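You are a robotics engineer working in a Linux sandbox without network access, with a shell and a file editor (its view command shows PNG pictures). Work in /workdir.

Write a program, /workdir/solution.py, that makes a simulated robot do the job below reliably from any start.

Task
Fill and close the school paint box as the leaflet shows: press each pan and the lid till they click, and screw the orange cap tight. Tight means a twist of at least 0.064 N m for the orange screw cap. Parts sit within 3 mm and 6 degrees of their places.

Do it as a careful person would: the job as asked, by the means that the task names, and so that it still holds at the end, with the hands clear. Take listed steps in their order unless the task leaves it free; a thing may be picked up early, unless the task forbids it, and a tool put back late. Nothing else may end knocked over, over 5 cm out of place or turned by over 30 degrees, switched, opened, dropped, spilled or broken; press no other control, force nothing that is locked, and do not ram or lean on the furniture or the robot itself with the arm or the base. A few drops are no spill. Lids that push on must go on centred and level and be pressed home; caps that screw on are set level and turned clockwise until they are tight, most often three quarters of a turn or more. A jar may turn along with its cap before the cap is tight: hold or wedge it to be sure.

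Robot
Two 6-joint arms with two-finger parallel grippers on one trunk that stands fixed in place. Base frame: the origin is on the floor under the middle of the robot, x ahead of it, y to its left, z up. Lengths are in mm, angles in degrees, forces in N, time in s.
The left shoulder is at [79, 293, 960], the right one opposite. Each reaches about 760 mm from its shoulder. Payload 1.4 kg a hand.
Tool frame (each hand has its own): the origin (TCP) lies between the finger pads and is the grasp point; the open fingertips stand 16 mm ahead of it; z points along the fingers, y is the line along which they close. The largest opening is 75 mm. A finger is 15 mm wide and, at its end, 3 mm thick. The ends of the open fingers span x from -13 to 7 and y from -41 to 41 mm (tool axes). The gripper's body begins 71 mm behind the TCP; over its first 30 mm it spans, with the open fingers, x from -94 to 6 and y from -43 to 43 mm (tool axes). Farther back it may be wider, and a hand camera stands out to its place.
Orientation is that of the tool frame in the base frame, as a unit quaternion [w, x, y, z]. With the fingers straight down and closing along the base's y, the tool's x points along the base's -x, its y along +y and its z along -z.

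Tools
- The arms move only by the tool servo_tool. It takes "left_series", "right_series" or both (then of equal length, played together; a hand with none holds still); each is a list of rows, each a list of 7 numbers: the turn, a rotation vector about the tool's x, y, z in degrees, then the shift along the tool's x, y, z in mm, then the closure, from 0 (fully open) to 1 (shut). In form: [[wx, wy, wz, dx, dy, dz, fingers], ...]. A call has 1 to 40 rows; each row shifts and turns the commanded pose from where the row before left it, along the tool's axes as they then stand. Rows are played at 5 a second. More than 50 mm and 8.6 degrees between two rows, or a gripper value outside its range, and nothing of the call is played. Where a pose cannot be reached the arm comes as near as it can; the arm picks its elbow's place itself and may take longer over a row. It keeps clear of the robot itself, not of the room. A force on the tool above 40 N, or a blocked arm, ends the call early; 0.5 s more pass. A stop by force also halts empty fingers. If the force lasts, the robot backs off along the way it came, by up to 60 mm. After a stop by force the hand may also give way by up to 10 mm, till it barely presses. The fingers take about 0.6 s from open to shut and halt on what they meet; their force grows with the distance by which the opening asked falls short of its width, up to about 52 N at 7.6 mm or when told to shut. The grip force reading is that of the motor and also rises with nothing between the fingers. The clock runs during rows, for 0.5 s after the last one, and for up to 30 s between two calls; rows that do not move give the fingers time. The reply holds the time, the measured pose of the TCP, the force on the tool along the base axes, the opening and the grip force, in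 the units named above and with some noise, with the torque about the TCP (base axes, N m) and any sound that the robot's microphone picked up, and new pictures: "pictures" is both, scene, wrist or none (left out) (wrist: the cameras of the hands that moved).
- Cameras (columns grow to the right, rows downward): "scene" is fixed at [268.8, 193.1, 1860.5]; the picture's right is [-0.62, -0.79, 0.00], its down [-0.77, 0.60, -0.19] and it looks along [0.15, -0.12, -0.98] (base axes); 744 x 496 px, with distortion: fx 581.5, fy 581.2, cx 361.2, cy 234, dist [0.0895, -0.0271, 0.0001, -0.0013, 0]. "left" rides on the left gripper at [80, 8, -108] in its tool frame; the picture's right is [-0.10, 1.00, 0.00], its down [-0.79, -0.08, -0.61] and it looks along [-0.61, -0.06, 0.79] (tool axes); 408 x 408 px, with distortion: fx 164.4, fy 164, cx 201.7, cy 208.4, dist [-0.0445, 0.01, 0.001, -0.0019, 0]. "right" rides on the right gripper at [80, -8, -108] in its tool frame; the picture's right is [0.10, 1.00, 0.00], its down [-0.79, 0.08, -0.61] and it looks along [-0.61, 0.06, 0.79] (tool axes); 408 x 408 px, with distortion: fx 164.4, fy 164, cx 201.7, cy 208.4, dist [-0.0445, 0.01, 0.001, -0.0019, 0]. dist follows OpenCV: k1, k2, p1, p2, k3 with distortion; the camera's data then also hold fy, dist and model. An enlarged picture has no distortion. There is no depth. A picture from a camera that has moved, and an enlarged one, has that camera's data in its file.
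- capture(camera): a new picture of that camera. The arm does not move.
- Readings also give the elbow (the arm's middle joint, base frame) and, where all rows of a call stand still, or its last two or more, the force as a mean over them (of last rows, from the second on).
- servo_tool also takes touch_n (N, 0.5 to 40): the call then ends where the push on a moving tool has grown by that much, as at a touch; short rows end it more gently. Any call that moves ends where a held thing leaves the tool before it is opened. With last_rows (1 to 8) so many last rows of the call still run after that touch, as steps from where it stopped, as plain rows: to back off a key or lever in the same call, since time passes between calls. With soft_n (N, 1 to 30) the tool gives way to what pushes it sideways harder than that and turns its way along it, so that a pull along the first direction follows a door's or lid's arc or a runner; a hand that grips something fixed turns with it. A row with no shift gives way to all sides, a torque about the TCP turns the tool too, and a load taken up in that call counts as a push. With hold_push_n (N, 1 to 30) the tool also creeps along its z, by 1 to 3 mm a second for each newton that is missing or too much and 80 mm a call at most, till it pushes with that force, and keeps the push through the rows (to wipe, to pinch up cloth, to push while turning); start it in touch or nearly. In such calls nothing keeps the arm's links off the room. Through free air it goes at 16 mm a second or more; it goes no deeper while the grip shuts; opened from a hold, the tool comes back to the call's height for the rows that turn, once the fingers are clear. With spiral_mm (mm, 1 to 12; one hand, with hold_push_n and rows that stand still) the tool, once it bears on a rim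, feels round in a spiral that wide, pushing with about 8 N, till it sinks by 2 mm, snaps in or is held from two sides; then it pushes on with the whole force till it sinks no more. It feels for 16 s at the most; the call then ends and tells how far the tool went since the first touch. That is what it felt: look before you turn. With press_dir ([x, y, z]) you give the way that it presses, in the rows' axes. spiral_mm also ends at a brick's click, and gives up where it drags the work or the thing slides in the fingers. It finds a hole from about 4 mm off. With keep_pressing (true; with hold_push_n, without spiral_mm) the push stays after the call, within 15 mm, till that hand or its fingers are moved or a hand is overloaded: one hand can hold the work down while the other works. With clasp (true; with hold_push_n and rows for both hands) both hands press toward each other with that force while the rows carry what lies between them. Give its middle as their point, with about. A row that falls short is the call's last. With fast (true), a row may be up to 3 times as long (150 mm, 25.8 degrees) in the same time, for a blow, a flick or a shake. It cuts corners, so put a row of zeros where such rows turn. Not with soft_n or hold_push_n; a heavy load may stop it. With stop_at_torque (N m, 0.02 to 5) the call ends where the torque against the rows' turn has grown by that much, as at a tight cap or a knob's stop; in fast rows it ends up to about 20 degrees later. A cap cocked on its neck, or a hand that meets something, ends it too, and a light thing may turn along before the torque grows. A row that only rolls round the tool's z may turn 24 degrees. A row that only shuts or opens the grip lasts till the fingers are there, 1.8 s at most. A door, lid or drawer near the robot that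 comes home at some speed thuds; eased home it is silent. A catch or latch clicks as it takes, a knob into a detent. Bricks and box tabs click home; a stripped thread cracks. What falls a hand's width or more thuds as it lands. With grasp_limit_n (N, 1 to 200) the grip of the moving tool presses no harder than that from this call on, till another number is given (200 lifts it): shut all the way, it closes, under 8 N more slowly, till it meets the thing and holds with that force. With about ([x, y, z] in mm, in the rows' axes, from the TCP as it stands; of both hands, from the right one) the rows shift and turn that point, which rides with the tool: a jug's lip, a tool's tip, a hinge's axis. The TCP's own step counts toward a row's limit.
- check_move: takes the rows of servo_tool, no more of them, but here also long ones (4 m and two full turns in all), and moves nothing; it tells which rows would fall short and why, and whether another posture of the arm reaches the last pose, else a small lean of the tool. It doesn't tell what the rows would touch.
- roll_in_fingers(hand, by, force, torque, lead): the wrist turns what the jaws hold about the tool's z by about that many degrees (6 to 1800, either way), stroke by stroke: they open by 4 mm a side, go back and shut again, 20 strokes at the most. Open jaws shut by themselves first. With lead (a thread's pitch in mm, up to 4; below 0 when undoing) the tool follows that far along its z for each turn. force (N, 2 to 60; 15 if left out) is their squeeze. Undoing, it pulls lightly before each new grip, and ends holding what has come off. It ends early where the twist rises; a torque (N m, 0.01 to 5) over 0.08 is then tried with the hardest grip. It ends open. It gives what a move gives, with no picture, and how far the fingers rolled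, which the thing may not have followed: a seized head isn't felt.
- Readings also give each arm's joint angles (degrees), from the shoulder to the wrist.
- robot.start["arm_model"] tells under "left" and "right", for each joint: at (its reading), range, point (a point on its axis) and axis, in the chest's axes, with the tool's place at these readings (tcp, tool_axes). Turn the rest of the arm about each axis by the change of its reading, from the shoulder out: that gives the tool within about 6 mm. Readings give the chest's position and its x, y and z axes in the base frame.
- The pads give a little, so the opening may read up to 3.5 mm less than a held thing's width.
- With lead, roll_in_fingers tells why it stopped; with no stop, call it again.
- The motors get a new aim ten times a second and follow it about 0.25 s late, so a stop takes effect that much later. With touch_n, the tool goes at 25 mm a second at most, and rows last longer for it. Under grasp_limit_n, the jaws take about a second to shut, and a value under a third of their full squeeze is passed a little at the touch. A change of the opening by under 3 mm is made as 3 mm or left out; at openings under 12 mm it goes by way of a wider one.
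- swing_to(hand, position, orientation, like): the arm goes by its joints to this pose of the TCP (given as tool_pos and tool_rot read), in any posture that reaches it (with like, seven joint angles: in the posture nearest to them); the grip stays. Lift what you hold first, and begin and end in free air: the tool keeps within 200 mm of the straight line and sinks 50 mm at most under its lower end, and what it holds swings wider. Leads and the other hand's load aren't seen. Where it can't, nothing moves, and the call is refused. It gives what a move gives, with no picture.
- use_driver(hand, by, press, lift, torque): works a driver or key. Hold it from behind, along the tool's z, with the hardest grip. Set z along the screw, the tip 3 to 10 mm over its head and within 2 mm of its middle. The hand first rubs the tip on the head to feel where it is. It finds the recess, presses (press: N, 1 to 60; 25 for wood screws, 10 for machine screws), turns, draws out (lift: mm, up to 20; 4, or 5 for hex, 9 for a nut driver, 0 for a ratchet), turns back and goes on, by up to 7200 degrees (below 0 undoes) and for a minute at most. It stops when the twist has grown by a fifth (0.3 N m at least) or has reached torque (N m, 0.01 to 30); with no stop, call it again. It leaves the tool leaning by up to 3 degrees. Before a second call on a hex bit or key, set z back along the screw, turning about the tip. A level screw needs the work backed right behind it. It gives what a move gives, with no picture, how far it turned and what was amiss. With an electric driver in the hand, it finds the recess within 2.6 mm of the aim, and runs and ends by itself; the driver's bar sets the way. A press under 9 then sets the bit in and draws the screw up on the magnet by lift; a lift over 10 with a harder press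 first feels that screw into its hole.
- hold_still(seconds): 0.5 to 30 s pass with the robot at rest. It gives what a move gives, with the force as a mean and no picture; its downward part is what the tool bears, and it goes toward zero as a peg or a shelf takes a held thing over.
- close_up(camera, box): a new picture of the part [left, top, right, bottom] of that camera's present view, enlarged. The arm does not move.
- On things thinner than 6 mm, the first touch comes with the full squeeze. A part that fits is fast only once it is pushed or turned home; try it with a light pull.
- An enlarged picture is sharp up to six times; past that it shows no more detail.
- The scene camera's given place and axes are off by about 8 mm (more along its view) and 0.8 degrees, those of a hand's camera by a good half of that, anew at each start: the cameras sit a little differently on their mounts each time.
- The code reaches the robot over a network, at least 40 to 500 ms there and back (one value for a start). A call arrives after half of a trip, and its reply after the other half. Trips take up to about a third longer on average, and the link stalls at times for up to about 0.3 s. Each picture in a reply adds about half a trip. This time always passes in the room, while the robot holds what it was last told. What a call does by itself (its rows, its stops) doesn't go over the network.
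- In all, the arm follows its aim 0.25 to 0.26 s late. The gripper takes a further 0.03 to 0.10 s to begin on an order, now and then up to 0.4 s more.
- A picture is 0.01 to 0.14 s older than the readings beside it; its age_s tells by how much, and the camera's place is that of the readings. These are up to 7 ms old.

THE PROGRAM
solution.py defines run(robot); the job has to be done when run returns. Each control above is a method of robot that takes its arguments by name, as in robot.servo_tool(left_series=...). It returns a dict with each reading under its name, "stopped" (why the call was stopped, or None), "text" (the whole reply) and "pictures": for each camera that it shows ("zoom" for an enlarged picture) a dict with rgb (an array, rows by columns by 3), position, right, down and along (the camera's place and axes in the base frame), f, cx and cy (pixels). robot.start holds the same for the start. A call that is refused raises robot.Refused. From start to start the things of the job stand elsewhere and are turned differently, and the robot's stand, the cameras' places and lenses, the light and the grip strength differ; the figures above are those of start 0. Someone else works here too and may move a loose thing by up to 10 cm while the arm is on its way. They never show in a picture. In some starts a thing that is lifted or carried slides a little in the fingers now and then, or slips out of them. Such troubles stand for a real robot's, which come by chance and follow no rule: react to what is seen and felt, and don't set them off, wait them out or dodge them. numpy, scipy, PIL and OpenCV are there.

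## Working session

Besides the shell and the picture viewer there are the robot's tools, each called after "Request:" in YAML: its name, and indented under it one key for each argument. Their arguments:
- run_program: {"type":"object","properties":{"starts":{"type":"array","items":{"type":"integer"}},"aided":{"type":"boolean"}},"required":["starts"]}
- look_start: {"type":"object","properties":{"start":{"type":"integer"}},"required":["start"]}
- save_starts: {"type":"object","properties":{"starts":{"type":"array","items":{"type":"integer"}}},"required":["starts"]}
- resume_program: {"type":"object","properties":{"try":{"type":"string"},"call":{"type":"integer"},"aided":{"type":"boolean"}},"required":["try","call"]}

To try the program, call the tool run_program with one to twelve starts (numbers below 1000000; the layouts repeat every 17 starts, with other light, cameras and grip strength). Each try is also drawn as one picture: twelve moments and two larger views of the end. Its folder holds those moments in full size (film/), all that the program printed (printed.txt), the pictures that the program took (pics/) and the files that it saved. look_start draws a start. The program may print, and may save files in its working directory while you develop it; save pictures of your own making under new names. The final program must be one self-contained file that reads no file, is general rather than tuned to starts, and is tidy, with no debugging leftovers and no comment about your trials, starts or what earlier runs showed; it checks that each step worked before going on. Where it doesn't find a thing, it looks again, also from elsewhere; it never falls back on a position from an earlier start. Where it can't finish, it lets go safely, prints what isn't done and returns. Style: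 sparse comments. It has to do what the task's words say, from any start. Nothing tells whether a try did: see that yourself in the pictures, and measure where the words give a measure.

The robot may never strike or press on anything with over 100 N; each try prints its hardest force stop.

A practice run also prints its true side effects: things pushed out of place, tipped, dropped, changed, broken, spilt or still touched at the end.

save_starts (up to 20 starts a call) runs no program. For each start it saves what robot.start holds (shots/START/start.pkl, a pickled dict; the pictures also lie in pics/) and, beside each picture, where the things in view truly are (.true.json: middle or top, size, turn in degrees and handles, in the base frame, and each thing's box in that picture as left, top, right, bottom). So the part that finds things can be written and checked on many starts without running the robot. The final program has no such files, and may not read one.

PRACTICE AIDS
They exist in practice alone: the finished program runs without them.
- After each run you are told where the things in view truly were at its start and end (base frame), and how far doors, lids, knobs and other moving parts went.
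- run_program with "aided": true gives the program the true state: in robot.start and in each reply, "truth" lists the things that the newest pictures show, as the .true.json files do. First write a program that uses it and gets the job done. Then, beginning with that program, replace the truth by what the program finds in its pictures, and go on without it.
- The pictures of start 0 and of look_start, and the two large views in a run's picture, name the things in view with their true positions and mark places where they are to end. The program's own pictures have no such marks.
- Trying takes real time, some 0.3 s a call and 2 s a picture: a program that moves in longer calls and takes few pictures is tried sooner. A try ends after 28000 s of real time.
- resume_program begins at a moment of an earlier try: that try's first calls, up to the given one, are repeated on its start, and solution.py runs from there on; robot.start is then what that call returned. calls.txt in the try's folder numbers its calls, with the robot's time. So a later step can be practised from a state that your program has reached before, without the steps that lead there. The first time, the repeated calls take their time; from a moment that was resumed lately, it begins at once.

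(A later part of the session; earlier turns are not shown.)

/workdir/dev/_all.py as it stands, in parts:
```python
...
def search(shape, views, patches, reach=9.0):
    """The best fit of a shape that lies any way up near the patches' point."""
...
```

```bash
cd /workdir && f(){ awk -F'[[|]' -v a=$2 -v b=$3 '$2>=a && $2<=b' runs/$1/trace.txt | grep -v 'box [lr] \|hold \|slid' | cut -c1-${4:-200}; }; f 040_start218 835 1080 150; grep -c "poke" runs/04*/trace.txt runs/039*/trace.txt runs/038*/trace.txt | sed 's/runs.//;s/.trace.txt//' | tr '\n' ' '
```

```text
[838|177]   offset line_up [ 0.3 -1.   2.  -0.  -0.5  0.1] F [-0.8  0.1  1. ]
[842|179]   offset line_up [-1.7 -1.6 -0.5 -0.1  0.2 -0.2] F [ 0.   0.2 -0.2]
[846|181]   offset line_up [ 1.4 -3.   2.9 -0.3 -0.3 -0.3] F [-1.4  1.6  0.1]
[850|183]   offset line_up [-1.8 -0.7 -3.4  0.   0.1 -0.3] F [0.1 0.4 0.4]
[857|185]   offset feel_in [-0.2 -0.1 -1.4  0.1  0.1  0. ] F [-0.1  0.4  2.4]
[864|185]   !! left ['follow', 'press', 'insert'] ['stops so far: 5', 'stopped in row 4 (left hand): the arm was blocked (hand on something outside); 
[866|185]   !! left ['follow', 'press', 'insert'] ['stops so far: 6', 'stopped in row 7 (left hand): the arm was blocked (hand on something outside); 
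[866|185]   pressed clicks 3 [-7.8  6.   1.8] [ -1. -10.   4.]
[866|185]   let_go 25.5 [-7.8  6.   1.8] [ -1. -10.   4.] at [35.8  9.7 27.1] yaw 0 w 20.8
[872|185]  inserted red pan True [0. 0. 0. 0. 0. 0.]
[872|185] **  poke red pan
[887|186]   !! left ['follow', 'press', 'poke'] ['stops so far: 7', 'stopped in row 3 (left hand): the arm was blocked; the commanded pose is now the 
[890|186]   !! left ['follow', 'press', 'poke'] ['stops so far: 8', 'stopped in row 7 (left hand): the arm was blocked; the commanded pose is now the 
[890|186]   pressed clicks 3 [-7.9  3.6  1.2] [4. 1. 3.]
[893|186] ** SETBACK red pan the part does not click advance persist fit_in
[894|186]  look_again pan [42.  12.  12.5]
[906|192]    seat pan 3 0.05 104 [ 0.1  0.4  0.6 -0.1  0.1  0.1]
[906|192]    track views_of<look_in_box 0.44 56 [-6.3  0.1 -3.8  0.5  1.7  6.3] open 74.9
[906|192]    track views_of<look_in_box 0.45 55 [-6.3  0.1 -3.8  0.5  1.7  6.3] open 74.9
[906|192]    track views_of<look_in_box 0.44 56 [-6.3  0.2 -3.7  0.5  1.6  6.4] open 74.9
[906|192]    track views_of<look_in_box 0.4 53 [-0.5 -0.6 -2.1 -1.  13.7  6.2] open 74.9
[906|192]    track views_of<look_in_box 0.54 76 [ 9.9 -1.1  6.6  1.1 19.6 10.2] open 74.9
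[906|192]    track views_of<look_in_box 0.4 53 [-0.5 -0.6 -2.1 -1.  13.7  6.2] open 74.9
[906|192]    track views_of<look_in_box 0.48 60 [ 7.5 -2.6  0.3  1.4 -0.   6.8] open 74.9
[906|192]    track views_of<look_in_box 0.19 64 [ 0.8  2.   1.3  2.  -0.5 -0.1] open 74.9
[906|192]    track views_of<look_in_box 0.47 61 [ 7.4 -2.5  0.7  1.1 -0.3  6.9] open 74.9
[906|192]   in_box False [42.  12.  12.5] [  0.   0. 100.]
[915|196]   identify [42. 12. 18.] ('pan', 0.94, array([54.2,  6.2, 17.7]), 1)
[915|196] plan left at [54.2  6.2 17.7] w 22.0 tilt 47 cost 10.6 g [-1.5  8.4 14.2] askew 10 margin 10
[921|198]    track find<take 0.95 65 [-0.2 -0.1 -0.5  0.1 -0.4  0.1] open 35.8
[925|199]    track find<take 0.95 51 [ 0.5 -2.  -0.3 -0.1 -0.1 -0.2] open 35.8
[930|200]    track find<take 0.82 44 [-0.1  0.3  0.2 -0.1 -0.1  0. ] open 35.8
[934|201]  taken 20.8 paint [74. 27. 23.]
[934|201]  bring insert [42.  12.  41.5] tilt 48 up [0. 0. 1.]
[945|205]   offset line_up [-1.6  1.4 -5.3  0.2  0.4 -0.3] F [-5.8  2.9  1. ]
[949|207]   offset line_up [ 0.4  1.3 -2.1  0.1  0.1 -0. ] F [-3.8  2.2  2. ]
[953|209]   offset line_up [ 0.7  1.  -0.2  0.1  0.1 -0. ] F [-1.1  0.6  0.6]
[957|211]   offset line_up [ 1.   0.7  0.6 -0.  -0.1 -0. ] F [-1.7  1.4  0.2]
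[964|213]   offset feel_in [-0.1  0.1 -1.4 -0.1  0.1 -0.1] F [-2.6  2.2  2.5]
[968|213]   !! left ['follow', 'press', 'insert'] ['stops so far: 9', 'stopped in row 4 (left hand): the arm was blocked (hand on something outside); 
[971|213]   !! left ['follow', 'press', 'insert'] ['stops so far: 10', 'stopped in row 7 (left hand): the arm was blocked (hand on something outside);
[974|213]   !! left ['follow', 'press', 'insert'] ['stops so far: 11', 'stopped in row 8 (left hand): the arm was blocked (hand on something outside);
[974|213]   pressed clicks 3 [-9.9  5.6  7.5] [-6.  7.  7.]
[974|213]   let_go 25.5 [-9.9  5.6  7.5] [-6.  7.  7.] at [32.3  8.7 25.2] yaw -1 w 20.8
[976|213] **   !! left ['grip', 'let_go', 'release'] ["left hand out of reach, approached as far as the arm can: row 1 (row 1: the arm can't take that
[980|213]  inserted red pan True [0. 0. 0. 0. 0. 0.]
[980|213] **  poke red pan
[997|214]   !! left ['follow', 'press', 'poke'] ['stops so far: 12', 'stopped in row 3 (left hand): the arm was blocked; the commanded pose is now the
[999|214]   !! left ['follow', 'press', 'poke'] ['stops so far: 13', 'stopped in row 7 (left hand): the arm was blocked; the commanded pose is now the
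[999|214]   pressed clicks 3 [-7.4  3.7  1.9] [ 8. -2.  1.]
[1002|214] ** SETBACK red pan the part does not click advance persist fit_in
[1004|214]  look_again pan [42.  12.  12.5]
[1016|220]    seat pan 3 0.12 113 [ 0.2 -0.1  0.1  0.   0.   0.1]
[1016|220]    track views_of<look_in_box 0.36 76 [ 9.6  4.4  6.7  0.  -4.2  1.5] open 74.2
[1016|220]    track views_of<look_in_box 0.28 39 [ 3.   9.7 -3.4  0.7 15.6  2.5] open 74.2
[1016|220]    track views_of<look_in_box 0.26 76 [  5.6  -6.3   5.9   1.4  -1.2 -24.5] open 74.2
[1016|220]    track views_of<look_in_box 0.47 64 [ -4.8   4.7   0.3   6.7  -3.8 -20.4] open 74.2
[1016|220]    track views_of<look_in_box 0.3 44 [-3.6  7.3 -0.7  0.9 -5.7 -6.2] open 74.2
[1016|220]    track views_of<look_in_box 0.92 66 [-10.3   2.    4.2  -0.5   0.2 -26.8] open 74.2
[1016|220]    track views_of<look_in_box 0.29 60 [ 0.5  4.9 -2.1  3.9  1.3  0.7] open 74.2
[1016|220]    track views_of<look_in_box 0.23 77 [-0.9  1.8  3.5 -2.6  8.1  0.8] open 74.2
[1016|220]    track views_of<look_in_box 0.96 79 [-11.1   1.7   4.5   0.6   0.1 -26.6] open 74.2
[1016|220]   in_box True [30.9 13.8 17.4] [ -0.3   0.6 100. ]
[1016|220] plan right at [30.9 13.8 17.4] w 32.0 tilt 45 cost 13.3 g [-8.1  0.  11.5] askew 0 margin 9
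[1027|222]    track find<take 0.93 72 [-0.1 -0.3  0.2 -0.5 -0.1  0.1] open 45.1
[1033|223]    track find<take 0.81 72 [-0.3  0.   0.4  0.  -0.   0.1] open 45.1
[1039|224]    track find<take 0.86 66 [ 0.2  0.4  0.4  0.3 -0.3 -0.3] open 45.1
[1042|225]    track find<take 0.77 66 [-1.   0.5  0.2  0.1 -0.   0. ] open 45.1
[1047|226]  taken 31.0 paint [74. 27. 23.]
[1047|226]  bring put_down [-129.   -65.    32.9] tilt 37 up [-0.1  0.   1. ]
[1056|227]   let_go 48.0 [-0.8 -0.4  3.2] [-4. 14. -3.] at [-131.5  -72.3   21.7] yaw 75 w 31.0
[1063|227]  look_again pan [-129.3  -64.8    8.9]
[1070|229]   identify [-129.3  -64.8    6. ] ('pan', 1.0, array([-127.8,  -66.5,    8.8]), 0)
[1070|229] plan left at [-127.8  -66.5    8.8] w 22.0 tilt 37 cost 6.9 g [ 0.   7.  15.5] askew 0 margin 54
[1080|230]    track find<take 0.95 76 [ 0.2  0.5  0.2  0.3  0.2 -0.2] open 35.8
040_start207:6 040_start212:4 040_start213:2 040_start214:2 040_start217:0 040_start218:8 040_start220:0 040_start224:2 040_start232:0 040_start234:8 040_start241:8 040_start258:6 039_start204:0 039_start205:2 039_start206:2 039_start207:0 039_start208:0 039_start209:0 039_start210:0 039_start211:0 039_start215:8 039_start216:0 039_start217:0 039_start219:2 038_start186:2 038_start187:2 038_start188:4 038_start190:0 038_start191:0 038_start192:0 038_start193:5 038_start194:2 038_start195:0 038_start196:2 038_start197:0 038_start200:2 
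```

```bash
cd /workdir && python dev/t1.py "red paint" 800 040_start218 | head; python dev/t1.py "red paint" 490 040_start207 | head -8; python dev/t1.py "white paint" 800 040_start258 | head; cat > dev/e7.py <<'E'
import re,sys,collections,numpy as np
S=collections.defaultdict(list)
for run in sys.argv[1:]:
    tilt=None; blocks=0; snap=False; step=''
    for l in open(run+'/trace.txt'):
        if '=====' in l: step=l.split('=====')[1].split('cpu')[0].strip()
        m=re.search(r'bring insert .* tilt (\d+)',l)
        if m: tilt=int(m[1]); kind='lid' if step=='lid' else 'pan'
        if ' poke ' in l and '!!' not in l and 'SETBACK' not in l: kind='poke'
        if "'press'" in l:
            blocks+='blocked' in l; snap|='snap' in l
        if 'pressed clicks' in l:
            F=re.findall(r'-?\d+\.\d*',l.split('clicks')[1])
            S[kind,0 if kind=='poke' else round(tilt/7.5)*7.5].append((snap,blocks,float(F[2]))); blocks=0; snap=False
for k in sorted(S):
    a=np.array(S[k]); free=a[(a[:,1]==0)&(a[:,0]>0),2]
    print(k,len(a),'clicked',int(a[:,0].sum()),'blocked',int((a[:,1]>0).sum()),'blocked+click',int(((a[:,1]>0)&(a[:,0]>0)).sum()),'F',np.quantile(free,[0,.1,.5,.9,1]).round(1) if len(free) else '')
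E
python dev/e7.py runs/040* runs/039* runs/038* runs/036*; sed -n 70,92p src/10_geom.py
```

```text
040_start218
  169 810 find<take [447. -23. 759.] 30.0 0
  173 828 check_hold<take [444. -21. 781.] 30.0 1
  174 831 check_hold<bring [617.  50. 794.] 90.0 0
  176 838 check_hold<offset [618.  54. 769.] 90.0 0
  178 842 check_hold<offset [620.  54. 772.] 90.0 1
  180 846 check_hold<offset [617.  56. 768.] 90.0 1
  182 850 check_hold<offset [621.  53. 775.] 90.0 1
  184 857 check_hold<offset [619.  53. 765.] 90.0 1
  186 876 sight_box<poke [625.  47. 787.] 62.0 5
040_start207
  140 490 find<take [ 429. -197.  759.] 27.0 0
  142 498 check_hold<take [ 428. -198.  786.] 27.0 0
  143 501 check_hold<bring [618.  -1. 795.] 90.0 1
  145 506 check_hold<offset [618.   2. 769.] 90.0 1
  149 512 check_hold<offset [618.   1. 772.] 90.0 0
  151 515 check_hold<offset [619.   2. 765.] 90.0 1
  153 531 sight_box<poke [627.   7. 791.] 115.0 4
040_start258
  181 803 check_hold<take [ 447. -139.  784.] 15.0 1
  182 808 check_hold<bring [617.  84. 793.] 90.0 0
  184 812 check_hold<offset [617.  86. 771.] 90.0 0
  186 816 check_hold<offset [619.  86. 765.] 90.0 0
  214 952 sight_box<poke [618.  87. 764.] 89.0 0
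  269 1150 check_hold<offset [618.  85. 764.] 89.0 0
('lid', 7.5) 6 clicked 6 blocked 0 blocked+click 0 F [17.7 17.7 18.2 18.8 18.9]
('lid', 15.0) 5 clicked 5 blocked 0 blocked+click 0 F [ 5.4 10.1 19.3 22.1 23.6]
('lid', 22.5) 8 clicked 8 blocked 0 blocked+click 0 F [11.5 12.9 17.  23.4 23.4]
('lid', 30.0) 12 clicked 12 blocked 1 blocked+click 1 F [10.7 12.7 19.  21.  25.4]
('lid', 37.5) 13 clicked 13 blocked 7 blocked+click 7 F [11.6 11.8 13.8 16.  17.6]
('pan', 0.0) 57 clicked 53 blocked 0 blocked+click 0 F [13.  13.8 15.3 20.7 25.2]
('pan', 7.5) 55 clicked 54 blocked 0 blocked+click 0 F [11.9 13.8 15.  20.1 21.6]
('pan', 15.0) 82 clicked 78 blocked 0 blocked+click 0 F [13.2 13.9 15.3 19.9 20.9]
('pan', 22.5) 88 clicked 84 blocked 1 blocked+click 0 F [10.9 13.4 15.4 20.5 21.8]
('pan', 30.0) 113 clicked 98 blocked 19 blocked+click 8 F [11.7 13.6 15.1 20.6 22.3]
('pan', 37.5) 103 clicked 83 blocked 46 blocked+click 26 F [12.4 13.4 14.9 16.5 22.2]
('pan', 45.0) 45 clicked 37 blocked 38 blocked+click 31 F [12.7 13.1 14.8 16.9 17.1]
('pan', 52.5) 2 clicked 2 blocked 2 blocked+click 2 F 
('poke', 0) 56 clicked 51 blocked 18 blocked+click 13 F [12.6 13.2 14.9 18.6 20. ]
    return np.array(list(itertools.product(*zip(lo, hi))), float)


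# ---------------------------------------------------------------- arm kinematics

DOWN = np.diag([-1.0, 1.0, -1.0])
UPPER_ARM, FOREARM, ELBOW_BEND, WRIST = 264.0, np.hypot(245, 60), np.arctan2(60, 245), 74.0
FULL_STRETCH = UPPER_ARM + FOREARM + 1
TOOL_OFFSET = np.array([44.0, 0, 166.3])


def arm_root(hand):
    return np.array([60.0, 300.0 * SIDE[hand], 960.0])


def facing(yaw, tilt):
    """Fingers down, then leaned forward by tilt and turned by yaw (degrees)."""
    return rot(Z, np.multiply(yaw, DEG)) @ rot(Y, np.multiply(tilt, -DEG)) @ DOWN


def chain(hand, q, give=0.0):
    """Tool pose in the base frame, with each joint's axis and a point on it.
```

```bash
cd /workdir && wc -l src/*.py && cat src/50_arm.py
```

```text
    29 src/00_head.py
   138 src/10_geom.py
   101 src/15_calib.py
   170 src/20_view.py
    40 src/25_hand.py
    61 src/30_box.py
    58 src/35_terrain.py
   218 src/40_shapes.py
   144 src/45_search.py
   160 src/46_spot.py
   274 src/50_arm.py
   100 src/55_grasp.py
    16 src/57_steps.py
   109 src/58_plan.py
   284 src/60_bench.py
   445 src/70_job.py
  2347 total


# ---------------------------------------------------------------- one arm

STIFFNESS = np.array([80e3, 80e3, 80e3, 10e3, 10e3, 10e3])  # N mm per radian
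JOINT_LOW, JOINT_HIGH = np.array([[-100, -25, 25, -76, -75, -113], [100, 100, 160, 76, 75, 113]]) * DEG
# An elbow command past straight would draw the hand back. DRAW_IN bends it with the wrist kept on its line.
STRAIGHTEST, DRAW_IN = 19 * DEG, np.array([0, -0.5, 1, -0.5, 0, 0])
# The corners of the gripper's body and of its camera, and how far each has to stay from the middle of the trunk.
BULK = np.r_[corners((-96, -46, -105), (8, 46, -66)), corners((80, -20, -124), (101, 20, -99))]
KEEP_OFF = np.repeat((175.0, 152.0), 8)


def camera_pose(pic):
    axes = Rotation.from_matrix(np.transpose([pic["right"], pic["down"], pic["along"]]))
    return pose(axes.as_matrix(), pic["position"])


def between(a, b, shares):
    step, shares = gap(a, b), np.asarray(shares)[:, None]
    return pose(Rotation.from_rotvec(shares * step[3:]).as_matrix() @ a[:3, :3], a[:3, 3] + shares * step[:3])


def rows_between(hand, a, b):
    """The fewest rows that lead straight from one joint command to another."""
    for n in itertools.count(1):
        qs = np.linspace(a, b, n + 1)
        tools = chain(hand, qs)[0]
        steps = inv(tools[:-1]) @ tools[1:]
        shifts, turns = steps[:, :3, 3], log(steps) / DEG
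        if norm(shifts).max() < 49 and norm(turns).max() < 8.5:
            return list(zip(qs[1:], np.c_[turns, shifts]))


class Arm:
    """Moves and looks with one arm. Poses given to it are true ones, in the box's frame.

    To the shared list clicks it adds 1 for each catch that it hears take, and -1 for each that lets go.
    """

    def __init__(self, robot, hand, box, clicks):
        self.robot, self.hand, self.clicks = robot, hand, clicks
        self.note(robot.start)
        self.aim, self.asked = self.q, self.opening
        self.goal, self.trim, self.adrift, self.parked = self.q, np.zeros(6), True, False
        self.cal = Calibration(hand, box, inv(self.read) @ camera_pose(robot.start["pictures"][hand]))

    def note(self, reply):
        w, x, y, z = reply[self.hand + "_tool_rot"]
        self.read = pose(Rotation.from_quat([x, y, z, w]).as_matrix(), reply[self.hand + "_tool_pos"])
        self.q = joints(self.hand, self.read)[0]
        self.opening = reply[self.hand + "_gripper_width"]
        self.reply = reply
        self.listen(reply)

    def listen(self, reply):
        heard = " ".join(line for line in reply["text"].splitlines() if line.startswith("heard"))
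        self.clicks += [1 if sound == "snap" else -1 for sound, _ in itertools.groupby(re.findall("snap|pop", heard))]

    def clicked_since(self, count):
        return self.clicks[count:][-1:] == [1]

    @property
    def tool(self):
        return self.cal.tool(self.q)

    def room(self, tool):
        """Joint readings for tool poses, and the margin to the arm's limits (mm or degrees; below 0: out of reach)."""
        q, spare = self.cal.joints(tool)
        bulk = apply(chain(self.hand, q)[0], BULK)[..., :2]
        trunk = (norm(np.maximum(abs(bulk) - (0, 260), 0)) - KEEP_OFF).min(-1)
        return q, np.min([np.minimum(q - JOINT_LOW, JOINT_HIGH - q).min(-1) / DEG, spare, trunk], 0)

    def play(self, qs, opening=None, may_stop=False, **options):
        """Runs through these joint commands, one a row. If it may stop, returns why it did, or None."""
        self.asked = self.asked if opening is None else opening
        closure = float(np.clip(1 - self.asked / OPEN, 0, 1))
        qs = [q + max(STRAIGHTEST - q[2], 0) * DRAW_IN for q in qs]
        path = [row for a, b in zip([self.aim, *qs], qs) for row in rows_between(self.hand, a, b)]
        for part in batches(path, 40):
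            rows = [[*step.round(5).tolist(), closure] for _, step in part]
            self.note(self.robot.servo_tool(**{self.hand + "_series": rows}, **options))
            self.aim = part[-1][0]
            misses = np.array(re.findall(r"short by ([\d.]+) mm and ([\d.]+) deg", self.reply["text"]), float)
            self.adrift |= misses.size > 0
            stop = self.reply["stopped"] or ("out of reach" if (misses > 6).any() else None)
            if stop:
                self.aim, self.goal, self.trim, self.adrift = self.q, self.q, np.zeros(6), True
                if may_stop:
                    return stop
                raise Setback(stop)
        return None

    def anchor(self):
        """Sets the commanded pose outright: at the start and after a stop it is known only roughly."""
        x, y, z, w = Rotation.from_matrix(self.read[:3, :3]).as_quat().tolist()
        with contextlib.suppress(self.robot.Refused):
            reply = self.robot.swing_to(hand=self.hand, position=self.read[:3, 3].tolist(), orientation=[w, x, y, z],
                                        like=self.reply[self.hand + "_joint angles"])
            self.aim, self.goal, self.trim, self.adrift = self.q, self.q, np.zeros(6), False
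            self.note(reply)

    def follow(self, qs, opening=None, rest=1, **options):
        self.goal = qs[-1]
        return self.play(np.r_[qs, [qs[-1]] * rest].reshape(-1, 6) + self.trim if rest else qs + self.trim,
                         opening, **options)

    def line(self, start, end, pace):
        step = gap(start, end)
        n = int(max(norm(step[:3]) / pace, norm(step[3:]) / (7 * DEG))) + 1
        return self.cal.joints(between(start, end, np.arange(1, n + 1) / n))[0]

    def slide(self, *tools, pace=20, **options):
        """Goes straight from pose to pose, by pace mm a row."""
        stops = (self.cal.tool(self.goal),) + tools
        return self.follow(np.concatenate([self.line(a, b, pace) for a, b in zip(stops, stops[1:])]), **options)

    def settle(self, within=0.7, tries=3):
        """Makes up for what the soft joints fall short of their goal."""
        before = np.inf
        for _ in range(tries):
            distance, angle = norm(gap(self.tool, self.cal.tool(self.goal)).reshape(2, 3))
            if distance < within and angle < 0.8 * DEG:
                break
            if distance > max(18, before - 4):
                self.goal, self.trim = self.q, np.zeros(6)
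                raise Setback("something holds the arm up")
            self.trim, before = self.trim + min(0.8, 14 / distance) * (self.goal - self.q), distance
            self.follow([self.goal])

    def nudge(self, step):
        """Adds a small step to all commands that follow."""
        tool = self.cal.tool(self.goal)
        self.trim = self.trim + self.cal.joints(moved(tool, step))[0] - self.cal.joints(tool)[0]

    def load(self, force, at, moment=(0, 0, 0)):
        """How far beyond its goal each joint must be sent for the tool to push with this force at a point."""
        wrench = np.r_[force, moment + np.cross(at - self.cal.tool(self.goal)[:3, 3], force)]
        return jacobian(self.hand, self.goal).T @ wrench / STIFFNESS

    def press(self, at, forces):
        """Pushes down at a point, harder and harder, until something clicks."""
        goal, trim, count = self.goal, self.trim, len(self.clicks)
        for force in forces:
            self.goal = goal
            self.trim = trim + self.load(-force * Z, at)
            self.follow([goal], rest=2, may_stop=True)
            if self.clicked_since(count):
                break
        self.goal, self.trim = self.q, np.zeros(6)

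    def dip(self, height, depth=0.0):
        """Rises by height and sinks slowly to depth below the goal: then friction acts alike each time."""
        tool = self.cal.tool(self.goal)
        levels = np.r_[np.multiply(height, (0.5, 1, 1))[:3 * (height > 0)], np.arange(height - 1.5, -depth, -1.5), -depth]
        self.follow(self.cal.joints(pose(tool[:3, :3], tool[:3, 3] + np.outer(levels, Z)))[0])

    def touch_down(self):
        for _ in range(6):
            height = self.tool[2, 3]
            self.slide(raised(self.cal.tool(self.goal), -5), pace=2.6)
            if height - self.tool[2, 3] < 2.5:
                break

    def let_go(self, opening, push=0.7):
        """Takes all strain but a light push out of the arm, so that it drags nothing along, and opens the fingers."""
        self.goal = self.q
        self.trim = self.load(-push * Z, self.tool[:3, 3])
        self.follow([self.goal], rest=0, may_stop=True)
        for _ in range(3):
            self.grip(opening, 2, may_stop=True)
            if self.opening > opening - 1.5:
                break
        self.trim = np.zeros(6)

    def rise(self, height, **options):
        self.slide(backed(self.cal.tool(self.goal), height), pace=12, **options)

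    def grip(self, opening, rows=1, **options):
        return self.play([self.aim] * rows, opening, **options)

    def look(self, points=None, margin=0.0):
        """An enlarged picture that holds the points, or the whole view."""
        lens, box = self.robot.start["pictures"][self.hand], np.array([0, 0, 408, 408])
        if points is not None:
            local = apply(inv(self.cal.camera(self.q)), np.reshape(points, (-1, 3)))
            depth = np.maximum(local[:, 2:], 20)
            flat = np.clip(local[:, :2] / depth, -1.5, 1.5)
            uv = flat * (1 + lens["dist"][0] * (flat ** 2).sum(1, keepdims=True)) * lens["f"] + (lens["cx"], lens["cy"])
            pad = margin * lens["f"] / depth * (1 + (flat ** 2).sum(1, keepdims=True))
            low, high = np.clip((uv - pad).min(0), 0, 408), np.clip((uv + pad).max(0), 0, 408)
            half = np.clip((high - low).max() / 2, 34, 204)
            middle = np.clip((low + high) / 2, half, 408 - half)
            box = np.r_[middle - half, middle + half]
        reply = self.robot.close_up(camera=self.hand, box=[int(b) for b in box])
        self.listen(reply)
        pic = reply["pictures"]["zoom"]
        q = joints(self.hand, camera_pose(pic) @ inv(self.cal.seat))[0]
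        view = View(pic, self.cal.camera(q))
        view.q, view.arm, view.tool, view.opening = q, self, self.cal.tool(q), self.opening
        view.block_fingers(view.tool, self.opening)
        return view

    def travel(self, tool, terrain, carried=None, opening=None, above=35.0):
        """Goes to a pose in free air. An empty hand that is stopped on the way rises and sets out once more."""
        self.cal.unpin()
        for last in (carried is not None, True):
            if self.adrift:
                self.anchor()
            self.trim = np.zeros(6)
            if not self.follow(self.route(tool, terrain, carried, opening, above), opening, may_stop=not last):
                return
            self.slide(moved(self.tool, (25, 0, 50)), may_stop=True)

    def route(self, tool, terrain, carried, opening, above):
        """The way by the joints to a pose, with the shoulder raised to stay above everything."""
        end = self.cal.joints(tool)[0]
        rough = self.cal.tool(self.goal + np.linspace(0, 1, 30)[:, None] * (end - self.goal))
        steps = gap(rough[:-1], rough[1:])
        n = int(np.maximum(norm(steps[:, :3]) / 40, norm(steps[:, 3:]) / (8 * DEG)).sum()) + 2
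        qs = self.goal + np.linspace(0, 1, n + 1)[:, None] * (end - self.goal)
        points = hand_points(max(self.asked, opening or 0))
        points = points if carried is None else np.r_[points, carried]
        swept = apply(self.cal.tool(qs), points)
        clear = terrain.clearance(swept)
        way = np.r_[0, np.cumsum(norm(np.diff(swept, axis=0)).max(1))]
        wanted = np.minimum(above, np.minimum(clear[0] + 0.5 * way, clear[-1] + 0.5 * (way[-1] - way)))
        lift = np.maximum(wanted - clear, 0)
        lift[1:-1] = np.maximum(lift, 0.6 * ndimage.maximum_filter1d(lift, 3))[1:-1]
        qs[:, 1] -= lift / np.maximum(norm(chain(self.hand, qs)[0][:, :2, 3] - arm_root(self.hand)[:2]) - 60, 120)
        return qs[1:]

    def vantages(self, target, distance, terrain, slant=20.0, above=25.0):
        """Tool poses that see the target slant degrees off the fingers' direction, their lines of sight and costs."""
        yaw, tilt = np.meshgrid(np.arange(-135, 136, 15), np.arange(-30, 46, 7.5))
        turns = facing(yaw.ravel(), tilt.ravel())
        spot = self.cal.seat[:3, 3] + distance * (rot(Y, -slant * DEG) @ Z)
        tools = pose(turns, target - turns @ spot)
        q, margin = self.room(tools)
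        good = (margin > 0) & (terrain.clearance(apply(tools, hand_points(self.asked))) > above)
        sight = unit(target - (tools @ self.cal.seat)[:, :3, 3])
        return tools[good], sight[good], abs(q - self.goal).max(-1)[good] / (300 * DEG) + 1.2 * np.exp(-margin[good] / 10)

    def find_fingers(self):
        """Learns the camera's seat from the open fingers in its picture."""
        mount = self.cal.mount()
        view = self.look(apply(self.tool, finger_sections(OPEN)[:, :3].reshape(-1, 3)), 6)
        view.cam, view.clear[2:-2, 2:-2] = mount, 1
        shift = carry_over(view.eye, np.zeros(3))
        outline = finger_outline(OPEN)
        fit = Fit(lambda *_: outline, [view], np.eye(4), shift @ np.diag(sigmas(5, 0.4) ** 2) @ shift.T,
                  (8, 6, 4, 3, 2, 1, 0.7, 0.5))
        if fit.share > 0.65:
            self.cal.add_mount(inv(fit.pose) @ mount, shift.T @ fit.info @ shift / 2)
        return fit.share > 0.65

    def find_box(self, view, edges, learn=True):
        """Corrects the view's camera pose by the box's edges in it. Returns whether they were found."""
        shift = carry_over(view.eye, np.zeros(3))
        doubt = shift @ self.cal.doubt(view.q) @ shift.T
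        fit = Fit(lambda *_: edges, [view], np.eye(4), 4 * doubt, (4, 3, 2, 1, 1))
        if fit.share < 0.85 and fit.count > 150:
            for start in box_guesses(view, 50, 2.0)[:3]:
                wide = Fit(lambda *_: edges, [view], start, 9 * doubt + np.diag(sigmas(4, 1) ** 2), (8, 6, 4, 2, 1, 1), np.eye(4))
                fit = max(fit, wide, key=lambda f: f.support)
        view.fit = fit
        if fit.share < (0.5 if norm(fit.pose[:3, 3]) < 8 else 0.75) or fit.support < 60:
            return False
        shift = carry_over(view.eye, fit.pose[:3, 3])
        view.cam = inv(fit.pose) @ view.cam
        if learn and fit.share > 0.7:
            self.cal.add_camera(view.q, view.cam, shift.T @ fit.info @ shift)
        view.tool = view.cam @ inv(self.cal.mount())
        return True
```

```bash
cd /workdir && cat src/70_job.py
```

```text
# ---------------------------------------------------------------- the job

HOVER = 3.0  # how far above the rim of its place a part is lined up
PUSHES = (7, 14, 20, 26)
THREAD = 3.0  # how far the cap sinks as it is screwed down
CAP_TIPS, CAP_OPENING = 25.0, 50.0  # the fingertips' height and the opening between two strokes on the cap
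CREEP = 2.5  # degrees a row: a faster stroke overshoots its stop, and the rebound lifts the well out
TAPS = [0.62 * np.sqrt(k) * rot(Z, 2.4 * k) @ X for k in (0, *range(18))]  # where it is aimed on each further try


def widest_opening(tool, width, terrain, gaps):
    """The widest of the openings, each a gap more than the width, at which the fingers meet nothing new."""
    room = [terrain.clearance(apply(tool, hand_points(width + extra))) for extra in (0, *gaps)]
    fitting = itertools.takewhile(lambda k: room[k + 1] > min(room[0] - 1, 0), range(len(gaps)))
    return min(width + gaps[max(fitting, default=0)], OPEN)


def lift_for(shape):
    """How far a part is lifted to be clear of what stands around it. A large one dips farther as the arm sags."""
    return max(29, 0.45 * norm(shape.half))


def behind_box(point):
    return point[0] > BOX_HALF[0] and abs(point[1]) < BOX_HALF[1] + 30


def is_in_place(place, step):
    shape, miss = step.shape, place[:3, 3] - step.goal[:3, 3]
    if shape in (CAP, BRUSH):
        angle = np.arccos(min(place[:3, 2] @ step.goal[:3, 2], 1))
    else:
        angle = angle_between(place[:3, :3], step.goal[:3, :3], shape.turns)
    return norm(miss[:2]) < 3 and -5 < miss[2] < 2.5 and angle < min(6 * DEG, 3 / shape.half.max())


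class Job:
    """Carries out the leaflet's steps.

    failed (grasps), pokes and heard concern the step in hand; views and stumbles (setbacks) the part that is held.
    """

    def __init__(self, robot):
        self.bench, self.done = Bench(robot), {}
        self.failed, self.pokes, self.heard, self.views, self.stumbles = [], 0, 0, [], 0

    @property
    def clicked(self):
        return self.bench.arms[0].clicked_since(self.heard)

    def carry_out(self):
        self.bench.start_up()
        self.bench.survey()
        for step in STEPS[len(PAINTS):]:
            self.persist(self.bring_forward, step)
        for step in STEPS:
            if step.shape is LID:
                self.review()
            self.fit_in(step)

    def review(self):
        """Makes sure that all parts have stayed in their places."""
        for step in STEPS[:-1]:
            part = self.done[step.name]
            if step.shape is PAN and sum(self.bench.clicks) < len(PAINTS):
                with contextlib.suppress(Setback):
                    self.poke(part, step)
            elif step.shape not in (PAN, WELL):
                arm = self.bench.nearest_arm(part.spot)
                self.bench.go_and_see(arm, part.spot, 230)
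                if self.seat_seen(arm, part, part.pose).share < 0.8:
                    part.home = False
                    self.fit_in(step, self.done.pop(step.name))

    def fit_in(self, step, doubted=None):
        self.done[step.name] = self.persist(self.advance, step, doubted)

    def persist(self, attempt, step, doubted=None):
        """Repeats an attempt with the step's part until it is through, recovering from setbacks. Returns the part."""
        bench, part = self.bench, doubted
        self.failed, self.pokes, self.heard = [], 0, len(bench.clicks)
        for _ in range(20):
            try:
                if doubted:
                    self.recover(part, step)
                part, doubted = part if self.clicked and part else bench.held() or bench.part_for(step), None
                if attempt(part, step):
                    return part
            except Setback:
                doubted, self.stumbles = part, self.stumbles + 1
        raise Failure(f"the {step.name} does not go in")

    def bring_forward(self, part, step):
        """Takes a part away from behind the box, where the pans would hide it."""
        if part.holder or behind_box(part.spot):
            self.transfer(part, step, False)
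        return not part.holder and not behind_box(part.spot)

    def advance(self, part, step):
        """One transfer, push or twist that gets the part nearer to being home."""
        if self.shows_bottom(part) and not part.holder:
            part.pose, part.paints = part.pose @ pose(rot(X, np.pi)), []
        if self.clicked and step.shape in CLICKING and not part.holder:
            part.pose, part.home = step.goal, True
        elif part.holder or self.pokes > 2 or not is_in_place(part.pose, step):
            self.pokes = 0
            self.transfer(part, step, part.shape is not PAN or bool(part.paints))
        elif step.shape in CLICKING:
            self.pokes += 1
            self.poke(part, step)
        elif step.shape is CAP:
            self.tighten(part, step)
        else:
            part.pose = self.rest_seen(part, step)
            part.home = is_in_place(part.pose, step)
        return part.home

    def shows_bottom(self, part):
        """A pan that looks white is upside down if the white one is in already, or if it will not click."""
        return part.looks_white and not self.clicked and (bool(self.done) or self.pokes > 2)

    def transfer(self, part, step, direct):
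        """Takes a part to its goal, if it may go there direct, or to a spot on the board from which that is easier."""
        plan = self.plan_for(part, step)
        if not part.holder and not self.take(part, plan, step, direct):
            return
        arm, direct = part.holder, direct or bool(part.paints)
        cost, goal = plan.to_goal(arm, part.hold, part.width)
        direct &= part is self.bench.part_for(step) and not self.shows_bottom(part) and cost <= min(plan.to_spot(part)[0], 99)
        if not (direct and self.stumbles % 4 < 3 and self.insert(part, plan, step, goal)):
            self.put_down(part, plan)
            if direct:
                self.failed.append((arm, arm.tool))

    def plan_for(self, part, step):
        for arm in self.bench.arms:
            arm.cal.unpin()
        return Plan(self.bench.arms, self.bench.terrain(part), part.shape, step.goal, self.bench.shunned)

    def recover(self, part, step):
        """Gets the hands into free air, and finds out where the part is."""
        seated = self.clicked and step.shape in CLICKING
        if part.holder and (seated or part.shortfall > 6):
            part.pose, part.holder = part.holder.tool @ part.hold, None
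        for arm in self.bench.arms:
            if not arm.parked:
                if part.holder is not arm and arm.asked == 0:
                    arm.let_go(min(max(arm.opening + 6, 20), OPEN))
                arm.slide(raised(arm.tool, lift_for(part.shape) + 6), pace=12, may_stop=True)
        if not part.holder and not seated:
            self.bench.look_again(part)

    def find(self, arm, part, place, first=False):
        """The pose in which the arm's camera sees a part that is expected about a place, at its last known height.

        After the first look, it is taken to have stayed there unless the picture clearly shows otherwise.
        """
        sight = unit(place[:3, 3] - arm.cal.camera(arm.q)[:3, 3])
        place = moved(place, sight * (part.spot[2] - place[2, 3]) * sight[2] / (sight[2] ** 2 + 0.15))
        spread, clarity = sigmas((4, 4, 2), (2, 2, 5)), part.shape.clarity
        model = unhidden(part.shape, self.bench.terrain(part))
        view = arm.look(apply(place, part.shape.corners), 12 if first else 6)
        fit = track(part.shape, view, place, spread, Z, model)
        if first and fit.share < 0.65 * clarity:
            view = arm.look(apply(place, part.shape.corners), 30)
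            fit = max(fit, track(part.shape, view, place, 1.5 * spread, Z, model, 25), key=lambda each: each.share)
        stranger = Part(part.shape, fit.pose)
        stranger.note_paint(view, fit.pose)
        if fit.share < 0.5 * clarity or (norm(gap(place, fit.pose)[:3]) > 10 and part.unlikeness(stranger) > 0.1):
            raise Setback("the part is not where it was")
        part.paints += stranger.paints
        if first or norm(gap(place, fit.pose) / sigmas(4, 4)) < 1:
            return fit.pose
        steady = Fit(model, [view], place, sigmas(1.5, 1.2), (3, 2, 1, 0.7))
        return fit.pose if fit.merit > steady.merit + 0.15 * steady.count else steady.pose

    def take(self, part, plan, step, direct):
        """Picks a part up. Returns False if, seen from close by, it lies so that another grasp is needed."""
        _, arm, expected, grasp, hold, part.width = plan.first_grasp(part.pose, direct, self.failed)
        self.failed.append((arm, expected @ grasp))
        opening = widest_opening(expected @ grasp, part.width, plan.roomy, (7, 10, 14))
        self.bench.use(arm).travel(backed(expected @ grasp, 32), self.bench.airspace(), opening=opening)
        if over_box(part.spot):
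            self.bench.sight_box(arm, part.spot, 110)
        place = self.find(arm, part, expected, True)
        if norm(gap(expected, place)[3:]) > 12 * DEG or arm.room(place @ grasp)[1] < -4:
            part.pose = place
            return False
        for height in (12, 0, 0):
            if norm(gap(arm.tool, place @ grasp)[:3]) < 1.2:
                break
            arm.slide(backed(place @ grasp, height), pace=10 if height else 4)
            arm.settle(1.0)
            place = self.find(arm, part, place)
        arm.grip(0, grasp_limit_n=step.grip)
        part.pose, part.holder, self.views, self.stumbles = place, arm, [], 0
        if abs(part.shortfall - 1.5) > 4.5:
            part.holder = None
            arm.let_go(opening)
            raise Setback("the fingers missed the part")
        part.hold = part.first_hold = part.taken_hold = moved(hold, gap(hold, inv(arm.tool) @ place) * (1, 0, 1, 0, 1, 0))
        lifted = raised(arm.cal.tool(arm.goal), lift_for(part.shape))
        too_near_leaflet = max(apply(place, LID.corners)[:, 0].max() - 95, 0) * (part.shape is LID)
        arm.slide(lifted, moved(lifted, -too_near_leaflet * X), pace=12)
        self.check_hold(part)
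        self.failed.pop()
        return True

    def check_hold(self, part):
        """Measures how the part sits between the fingers, from the latest pictures since it last slid.

        Unless they clearly show otherwise, it is taken to be where it was gripped; it slides only as its weight pulls it.
        """
        arm, shape, model = part.holder, part.shape, unhidden(part.shape, self.bench.terrain(), True)
        if part.shortfall > 6:
            raise Setback("the part has slipped out")
        view = arm.look(apply(arm.tool @ part.hold, shape.corners), 7)
        view.cam, view.frame = arm.cal.mount(), view.tool
        sight = unit(part.hold[:3, 3] - view.eye)
        across = np.r_[np.cross(Y, sight), 0, 0, 0]
        along = np.r_[sight * (1, 0, 1) * (2 if shape in (PAN, WELL, CAP) else 0.5), 0, 0, 0]
        spread = np.diag(sigmas(0.4, (0.7, 2.5, 0.7)) ** 2) + np.outer(across, across) + np.outer(along, along)
        steady = Fit(model, [view], part.hold, spread, (1.5, 1, 0.7))
        if steady.share < 0.8 * shape.clarity:
            up = np.r_[view.tool[2, :3] * (1, 0, 1), 0, 0, 0]
            loose = spread + 16 * np.outer(up, up) + np.diag(sigmas(0, (0, 8, 0)) ** 2)
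            slid = track(shape, view, part.hold, loose, Y, model)
            clearer = slid.share > 0.6 * shape.clarity and slid.merit > steady.merit + 0.2 * steady.count
            if clearer and gap(part.taken_hold, slid.pose) @ up < 3:
                part.hold, part.first_hold, self.views = slid.pose, slid.pose, []
        self.views = self.views[-3:] + [view]
        part.hold = Fit(model, self.views, part.hold, spread, (1.5, 1, 0.7), part.first_hold).pose

    def bring(self, part, place):
        carried = apply(part.hold, part.shape.rim)
        part.holder.travel(place @ inv(part.hold), self.bench.airspace(), carried, above=lift_for(part.shape) - 9)
        part.holder.settle(4.0, 2)
        self.check_hold(part)

    def release(self, part, terrain, gaps):
        """Lets go and rises in stages, opening wider as the room allows, so that nothing is lifted along."""
        arm, terrain = part.holder, terrain.widened(2)
        part.pose, part.holder = arm.tool @ part.hold, None
        arm.let_go(widest_opening(arm.tool, part.width, terrain, gaps), 1.5 if self.clicked else 0.7)
        for height in (5, 7, 20):
            wedged = arm.opening > arm.asked + 1.5
            wider = widest_opening(arm.tool, part.width, terrain, gaps)
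            arm.rise(height, opening=max(wider, arm.opening + 4 if wedged else arm.asked))

    def put_down(self, part, plan):
        arm = part.holder
        arm.cal.unpin()
        place = plan.to_spot(part)[1]
        self.bring(part, raised(place, lift_for(part.shape) - 5))
        arm.slide(raised(place, 3) @ inv(part.hold), pace=6)
        arm.touch_down()
        if (arm.tool @ part.hold)[2, 3] > place[2, 3] + 6.5 and len(plan.spots):
            self.bench.shunned.add(apply(place, part.shape.corners))
            raise Setback("something is in the way")
        self.release(part, plan.terrain, (7, 10, 16))
        part.pose = raised(part.pose, place[2, 3] - part.spot[2])
        if np.sort(abs(part.pose[2, :3]))[1] > 0.12:
            self.bench.look_again(part)

    def offset(self, part, place):
        """The step from where the held part is seen to be to the given pose."""
        self.check_hold(part)
        view = self.bench.sight_box(part.holder, place[:3, 3], max(75, norm(part.shape.half)), False)
        miss = gap(view.tool @ part.hold, place)
        if norm(miss[:3]) > 25:
            raise Setback("the part is far off its place")
        return miss

    def insert(self, part, plan, step, goal):
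        """Sets the held part into its place, presses it if it has to click, and lets go. Returns whether it went in."""
        arm, aims, above = part.holder, iter(TAPS), raised(goal, lift_for(part.shape))
        self.bring(part, above)
        if not any(self.bench.sight_box(arm, goal[:3, 3], radius).sure for radius in (110, 170)):
            return False
        for _ in range(3):
            if not np.isfinite(plan.to_goal(arm, part.hold, part.width)[0]):
                break
            arm.slide(above @ inv(part.hold))
            arm.settle(2.0)
            self.line_up(part, raised(goal, step.depth + HOVER))
            if self.feel_in(part, goal, step.depth, itertools.islice(aims, 6)):
                if part.shape in CLICKING and not self.clicked:
                    arm.press(goal[:3, 3], PUSHES)
                self.release(part, plan.terrain, (3.5, 5, 7, 10))
                part.pose = goal
                if part.shape not in CLICKING and self.seat_seen(arm, part, goal).share < 0.85:
                    raise Setback("the part may not be in its place")
                return True
            arm.slide(raised(arm.tool, lift_for(part.shape) - 10), pace=6)
            self.check_hold(part)
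        return False

    def line_up(self, part, place):
        arm = part.holder
        arm.slide(raised(place, 10) @ inv(part.hold), raised(place, -2) @ inv(part.hold), pace=2.5)
        for _ in range(4):
            miss = self.offset(part, place)
            if abs(miss[:2]).max() < 0.6 and abs(miss[2]) < 2 and abs(miss[3:]).max() * norm(part.shape.half) < 0.8:
                break
            arm.nudge(0.8 * carry_over(place[:3, 3], arm.tool[:3, 3]) @ miss)
            arm.dip(8)

    def feel_in(self, part, goal, depth, aims):
        """Sets the part down lightly, again and again and aiming anew each time, until it sinks past the rim."""
        arm, floor = part.holder, -0.55 * depth
        arm.dip(0, HOVER + depth + 3)
        for aim in (*aims, None):
            miss = self.offset(part, goal)
            if self.clicked or (miss[2] > floor and norm(miss[:2]) < 3):
                return True
            if aim is None or norm(miss[:2]) > 8:
                return False
            floor = min(floor, max(miss[2], -depth - 2) + 0.6 * depth)
            # The part rests on the rim, so its height shows how far off its distance from the camera is.
            sight = unit(goal[:3, 3] - arm.cal.camera(arm.q)[:3, 3])
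            miss[:3] += aim - sight * np.clip(miss[2] + depth, -1.5, 1.5) * sight[2] / (sight[2] ** 2 + 0.4)
            arm.nudge(0.8 * carry_over(goal[:3, 3], arm.tool[:3, 3]) @ (miss * (1, 1, 0, 0, 0, 1)))
            arm.dip(depth + 10)

    def seat_view(self, arm, part, place):
        self.bench.sight_box(arm, place[:3, 3], max(75, norm(part.shape.half)), False)
        return arm.look(apply(place, part.shape.corners), 8)

    def seat_seen(self, arm, part, place):
        """The fit of a part to a place in the box, as the arm's camera sees it from where it is."""
        return seat_fit(part.shape, self.bench.terrain(part), [self.seat_view(arm, part, place)], place)

    def rest_seen(self, part, step):
        """The pose of a part in its place, seen from the side: it lies either flat or with one end on the rim."""
        arm, terrain, rise = self.bench.nearest_arm(part.spot), self.bench.terrain(part), 0.44 * step.depth
        self.bench.go_and_see(arm, part.spot, 200, wish=7 * (X - Z))
        view = self.seat_view(arm, part, step.goal)
        rests = [moved(step.goal, (0, 0, abs(end) * rise, end * rise / part.shape.half.max())) for end in (0, 1, -1)]
        shares = [seat_fit(part.shape, terrain, [view], rest).share for rest in rests]
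        return rests[np.argmax(np.add(shares, (0.12, 0, 0)))]

    def poke(self, part, step):
        """Presses a part that lies in its place home, with the shut fingertips."""
        arms, terrain = self.bench.arms, self.bench.terrain().widened(3)
        top = np.r_[step.goal[:2, 3], terrain.at(part.spot)]
        turns = facing(YAWS[:, None], TILTS[TILTS >= 0]).reshape(-1, 3, 3)
        tools = pose(turns, top + 6 * Z - turns @ (3, 0, TIP))
        costs = np.array([strain(arm, tools, 0, terrain, (0, 0), 2) + slant(tools) + arm.parked for arm in arms])
        side, k = np.unravel_index(costs.argmin(), costs.shape)
        if not np.isfinite(costs[side, k]):
            return
        arm = self.bench.use(arms[side])
        arm.travel(raised(tools[k], 15), self.bench.airspace(), opening=0)
        self.bench.sight_box(arm, top, 110)
        arm.slide(tools[k], pace=4)
        arm.settle()
        arm.touch_down()
        arm.press(top, PUSHES)
        arm.slide(raised(arm.tool, 30), pace=10)
        arm.grip(OPEN)
        if not self.clicked:
            raise Setback("the part does not click")

    def stroke_for(self, cap, axis):
        """The arm and the tool poses about the cap's axis, in clockwise order, that turn it best."""
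        terrain, options = self.bench.terrain(cap).widened(1), []
        turns = facing(-np.arange(48)[:, None] * TURN_STEP, TILTS)
        tools = pose(turns, -turns @ NIP)
        tools[..., 2, 3] = CAP_TIPS - (turns[..., 2, :] @ finger_sections(0)[0, :3].reshape(-1, 3).T).min(-1)
        for arm in self.bench.arms:
            worst = costs = strain(arm, axis @ tools, 2 * CAP.half[0], terrain, (0, 12, 18), 4) + slant(tools) / 2
            for length in range(1, 19):
                worst = np.maximum(worst, np.roll(costs, -length, 0))
                first, tilt = np.unravel_index(worst.argmin(), worst.shape)
                options.append((worst.min() + 16 / length, arm, tools[first, tilt], length * TURN_STEP))
        cost, arm, start, sweep = min(options, key=lambda option: option[0])
        if not np.isfinite(cost):
            raise Failure("no hand can turn the cap")
        return arm, pose(rot(Z, -np.arange(0, sweep + 1, CREEP) * DEG)) @ start

    def tighten(self, cap, step):
        """Turns the cap stroke by stroke until it has sunk and twice in a row stops the turn at once."""
        axis, halfway = pose(None, step.goal[:3, 3] * (1, 1, 0)), raised(step.goal, -THREAD / 2)
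        arm, stroke = self.stroke_for(cap, axis)
        self.bench.use(arm).travel(raised(axis, 25) @ stroke[0], self.bench.airspace(), opening=CAP_OPENING)
        stops = 0
        for _ in range(30):
            fit = self.seat_seen(arm, cap, halfway)
            if fit.share < 0.6:
                raise Setback("the cap is not on its neck")
            cap.pose, axis = pose(None, fit.pose[:3, 3]), pose(None, fit.pose[:3, 3] * (1, 1, 0))
            if stops > 1 and cap.spot[2] < halfway[2, 3] + 0.3:
                arm.rise(20)
                cap.home = True
                return
            stopped, turned = self.turn_cap(arm, axis @ stroke, cap)
            stops = stops + 1 if stopped and turned * CREEP < 15 else 0
            arm.let_go(CAP_OPENING)
            arm.rise(14)
            arm.follow(arm.cal.joints(raised(axis, 14) @ stroke[:max(turned, 1):3][::-1])[0])
        raise Failure("the cap does not get tight")

    def turn_cap(self, arm, stroke, cap):
        """One stroke with a light push. Returns whether the twist stopped it, and after how many of its poses."""
        for height in (12, 0):
            arm.slide(raised(stroke[0], height), pace=6)
            arm.settle(1.0)
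        self.bench.sight_box(arm, cap.spot, 75, False)
        arm.slide(stroke[0], pace=6)
        arm.settle()
        if arm.grip(0, may_stop=True, grasp_limit_n=20) or abs(arm.opening + 1.2 - 2 * CAP.half[0]) > 2:
            return False, 0
        start, commands = arm.tool, []
        for arm.goal in arm.cal.joints(stroke)[0]:
            commands.append(arm.goal + arm.trim + arm.load(-3 * Z, cap.spot))
        arm.play(commands[:1] * 2)
        stop = arm.play(commands[1:] + commands[-1:] * 2, may_stop=True, stop_at_torque=0.16)
        return "torque" in (stop or ""), round(-gap(start, arm.tool)[5] / (CREEP * DEG))

    def left_to_do(self):
        return [step for step in STEPS if step.name not in self.done]

    def stand_clear(self):
        """Puts down whatever is still held, and takes the arms away."""
        troubles, part = (Failure, Setback, self.bench.robot.Refused), self.bench.held()
        if part:
            with contextlib.suppress(*troubles):
                self.put_down(part, self.plan_for(part, self.left_to_do()[0]))
        for arm in self.bench.arms:
            if arm.asked == 0:
                with contextlib.suppress(*troubles):
                    arm.touch_down()
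                    arm.let_go(min(arm.opening + 8, OPEN))
            with contextlib.suppress(*troubles):
                self.bench.park(arm)


def run(robot):
    job = Job(robot)
    try:
        job.carry_out()
    except Exception as reason:
        print(f"Stopped: {reason}. Not done:", ", ".join(step.name for step in job.left_to_do()))
    job.stand_clear()
```

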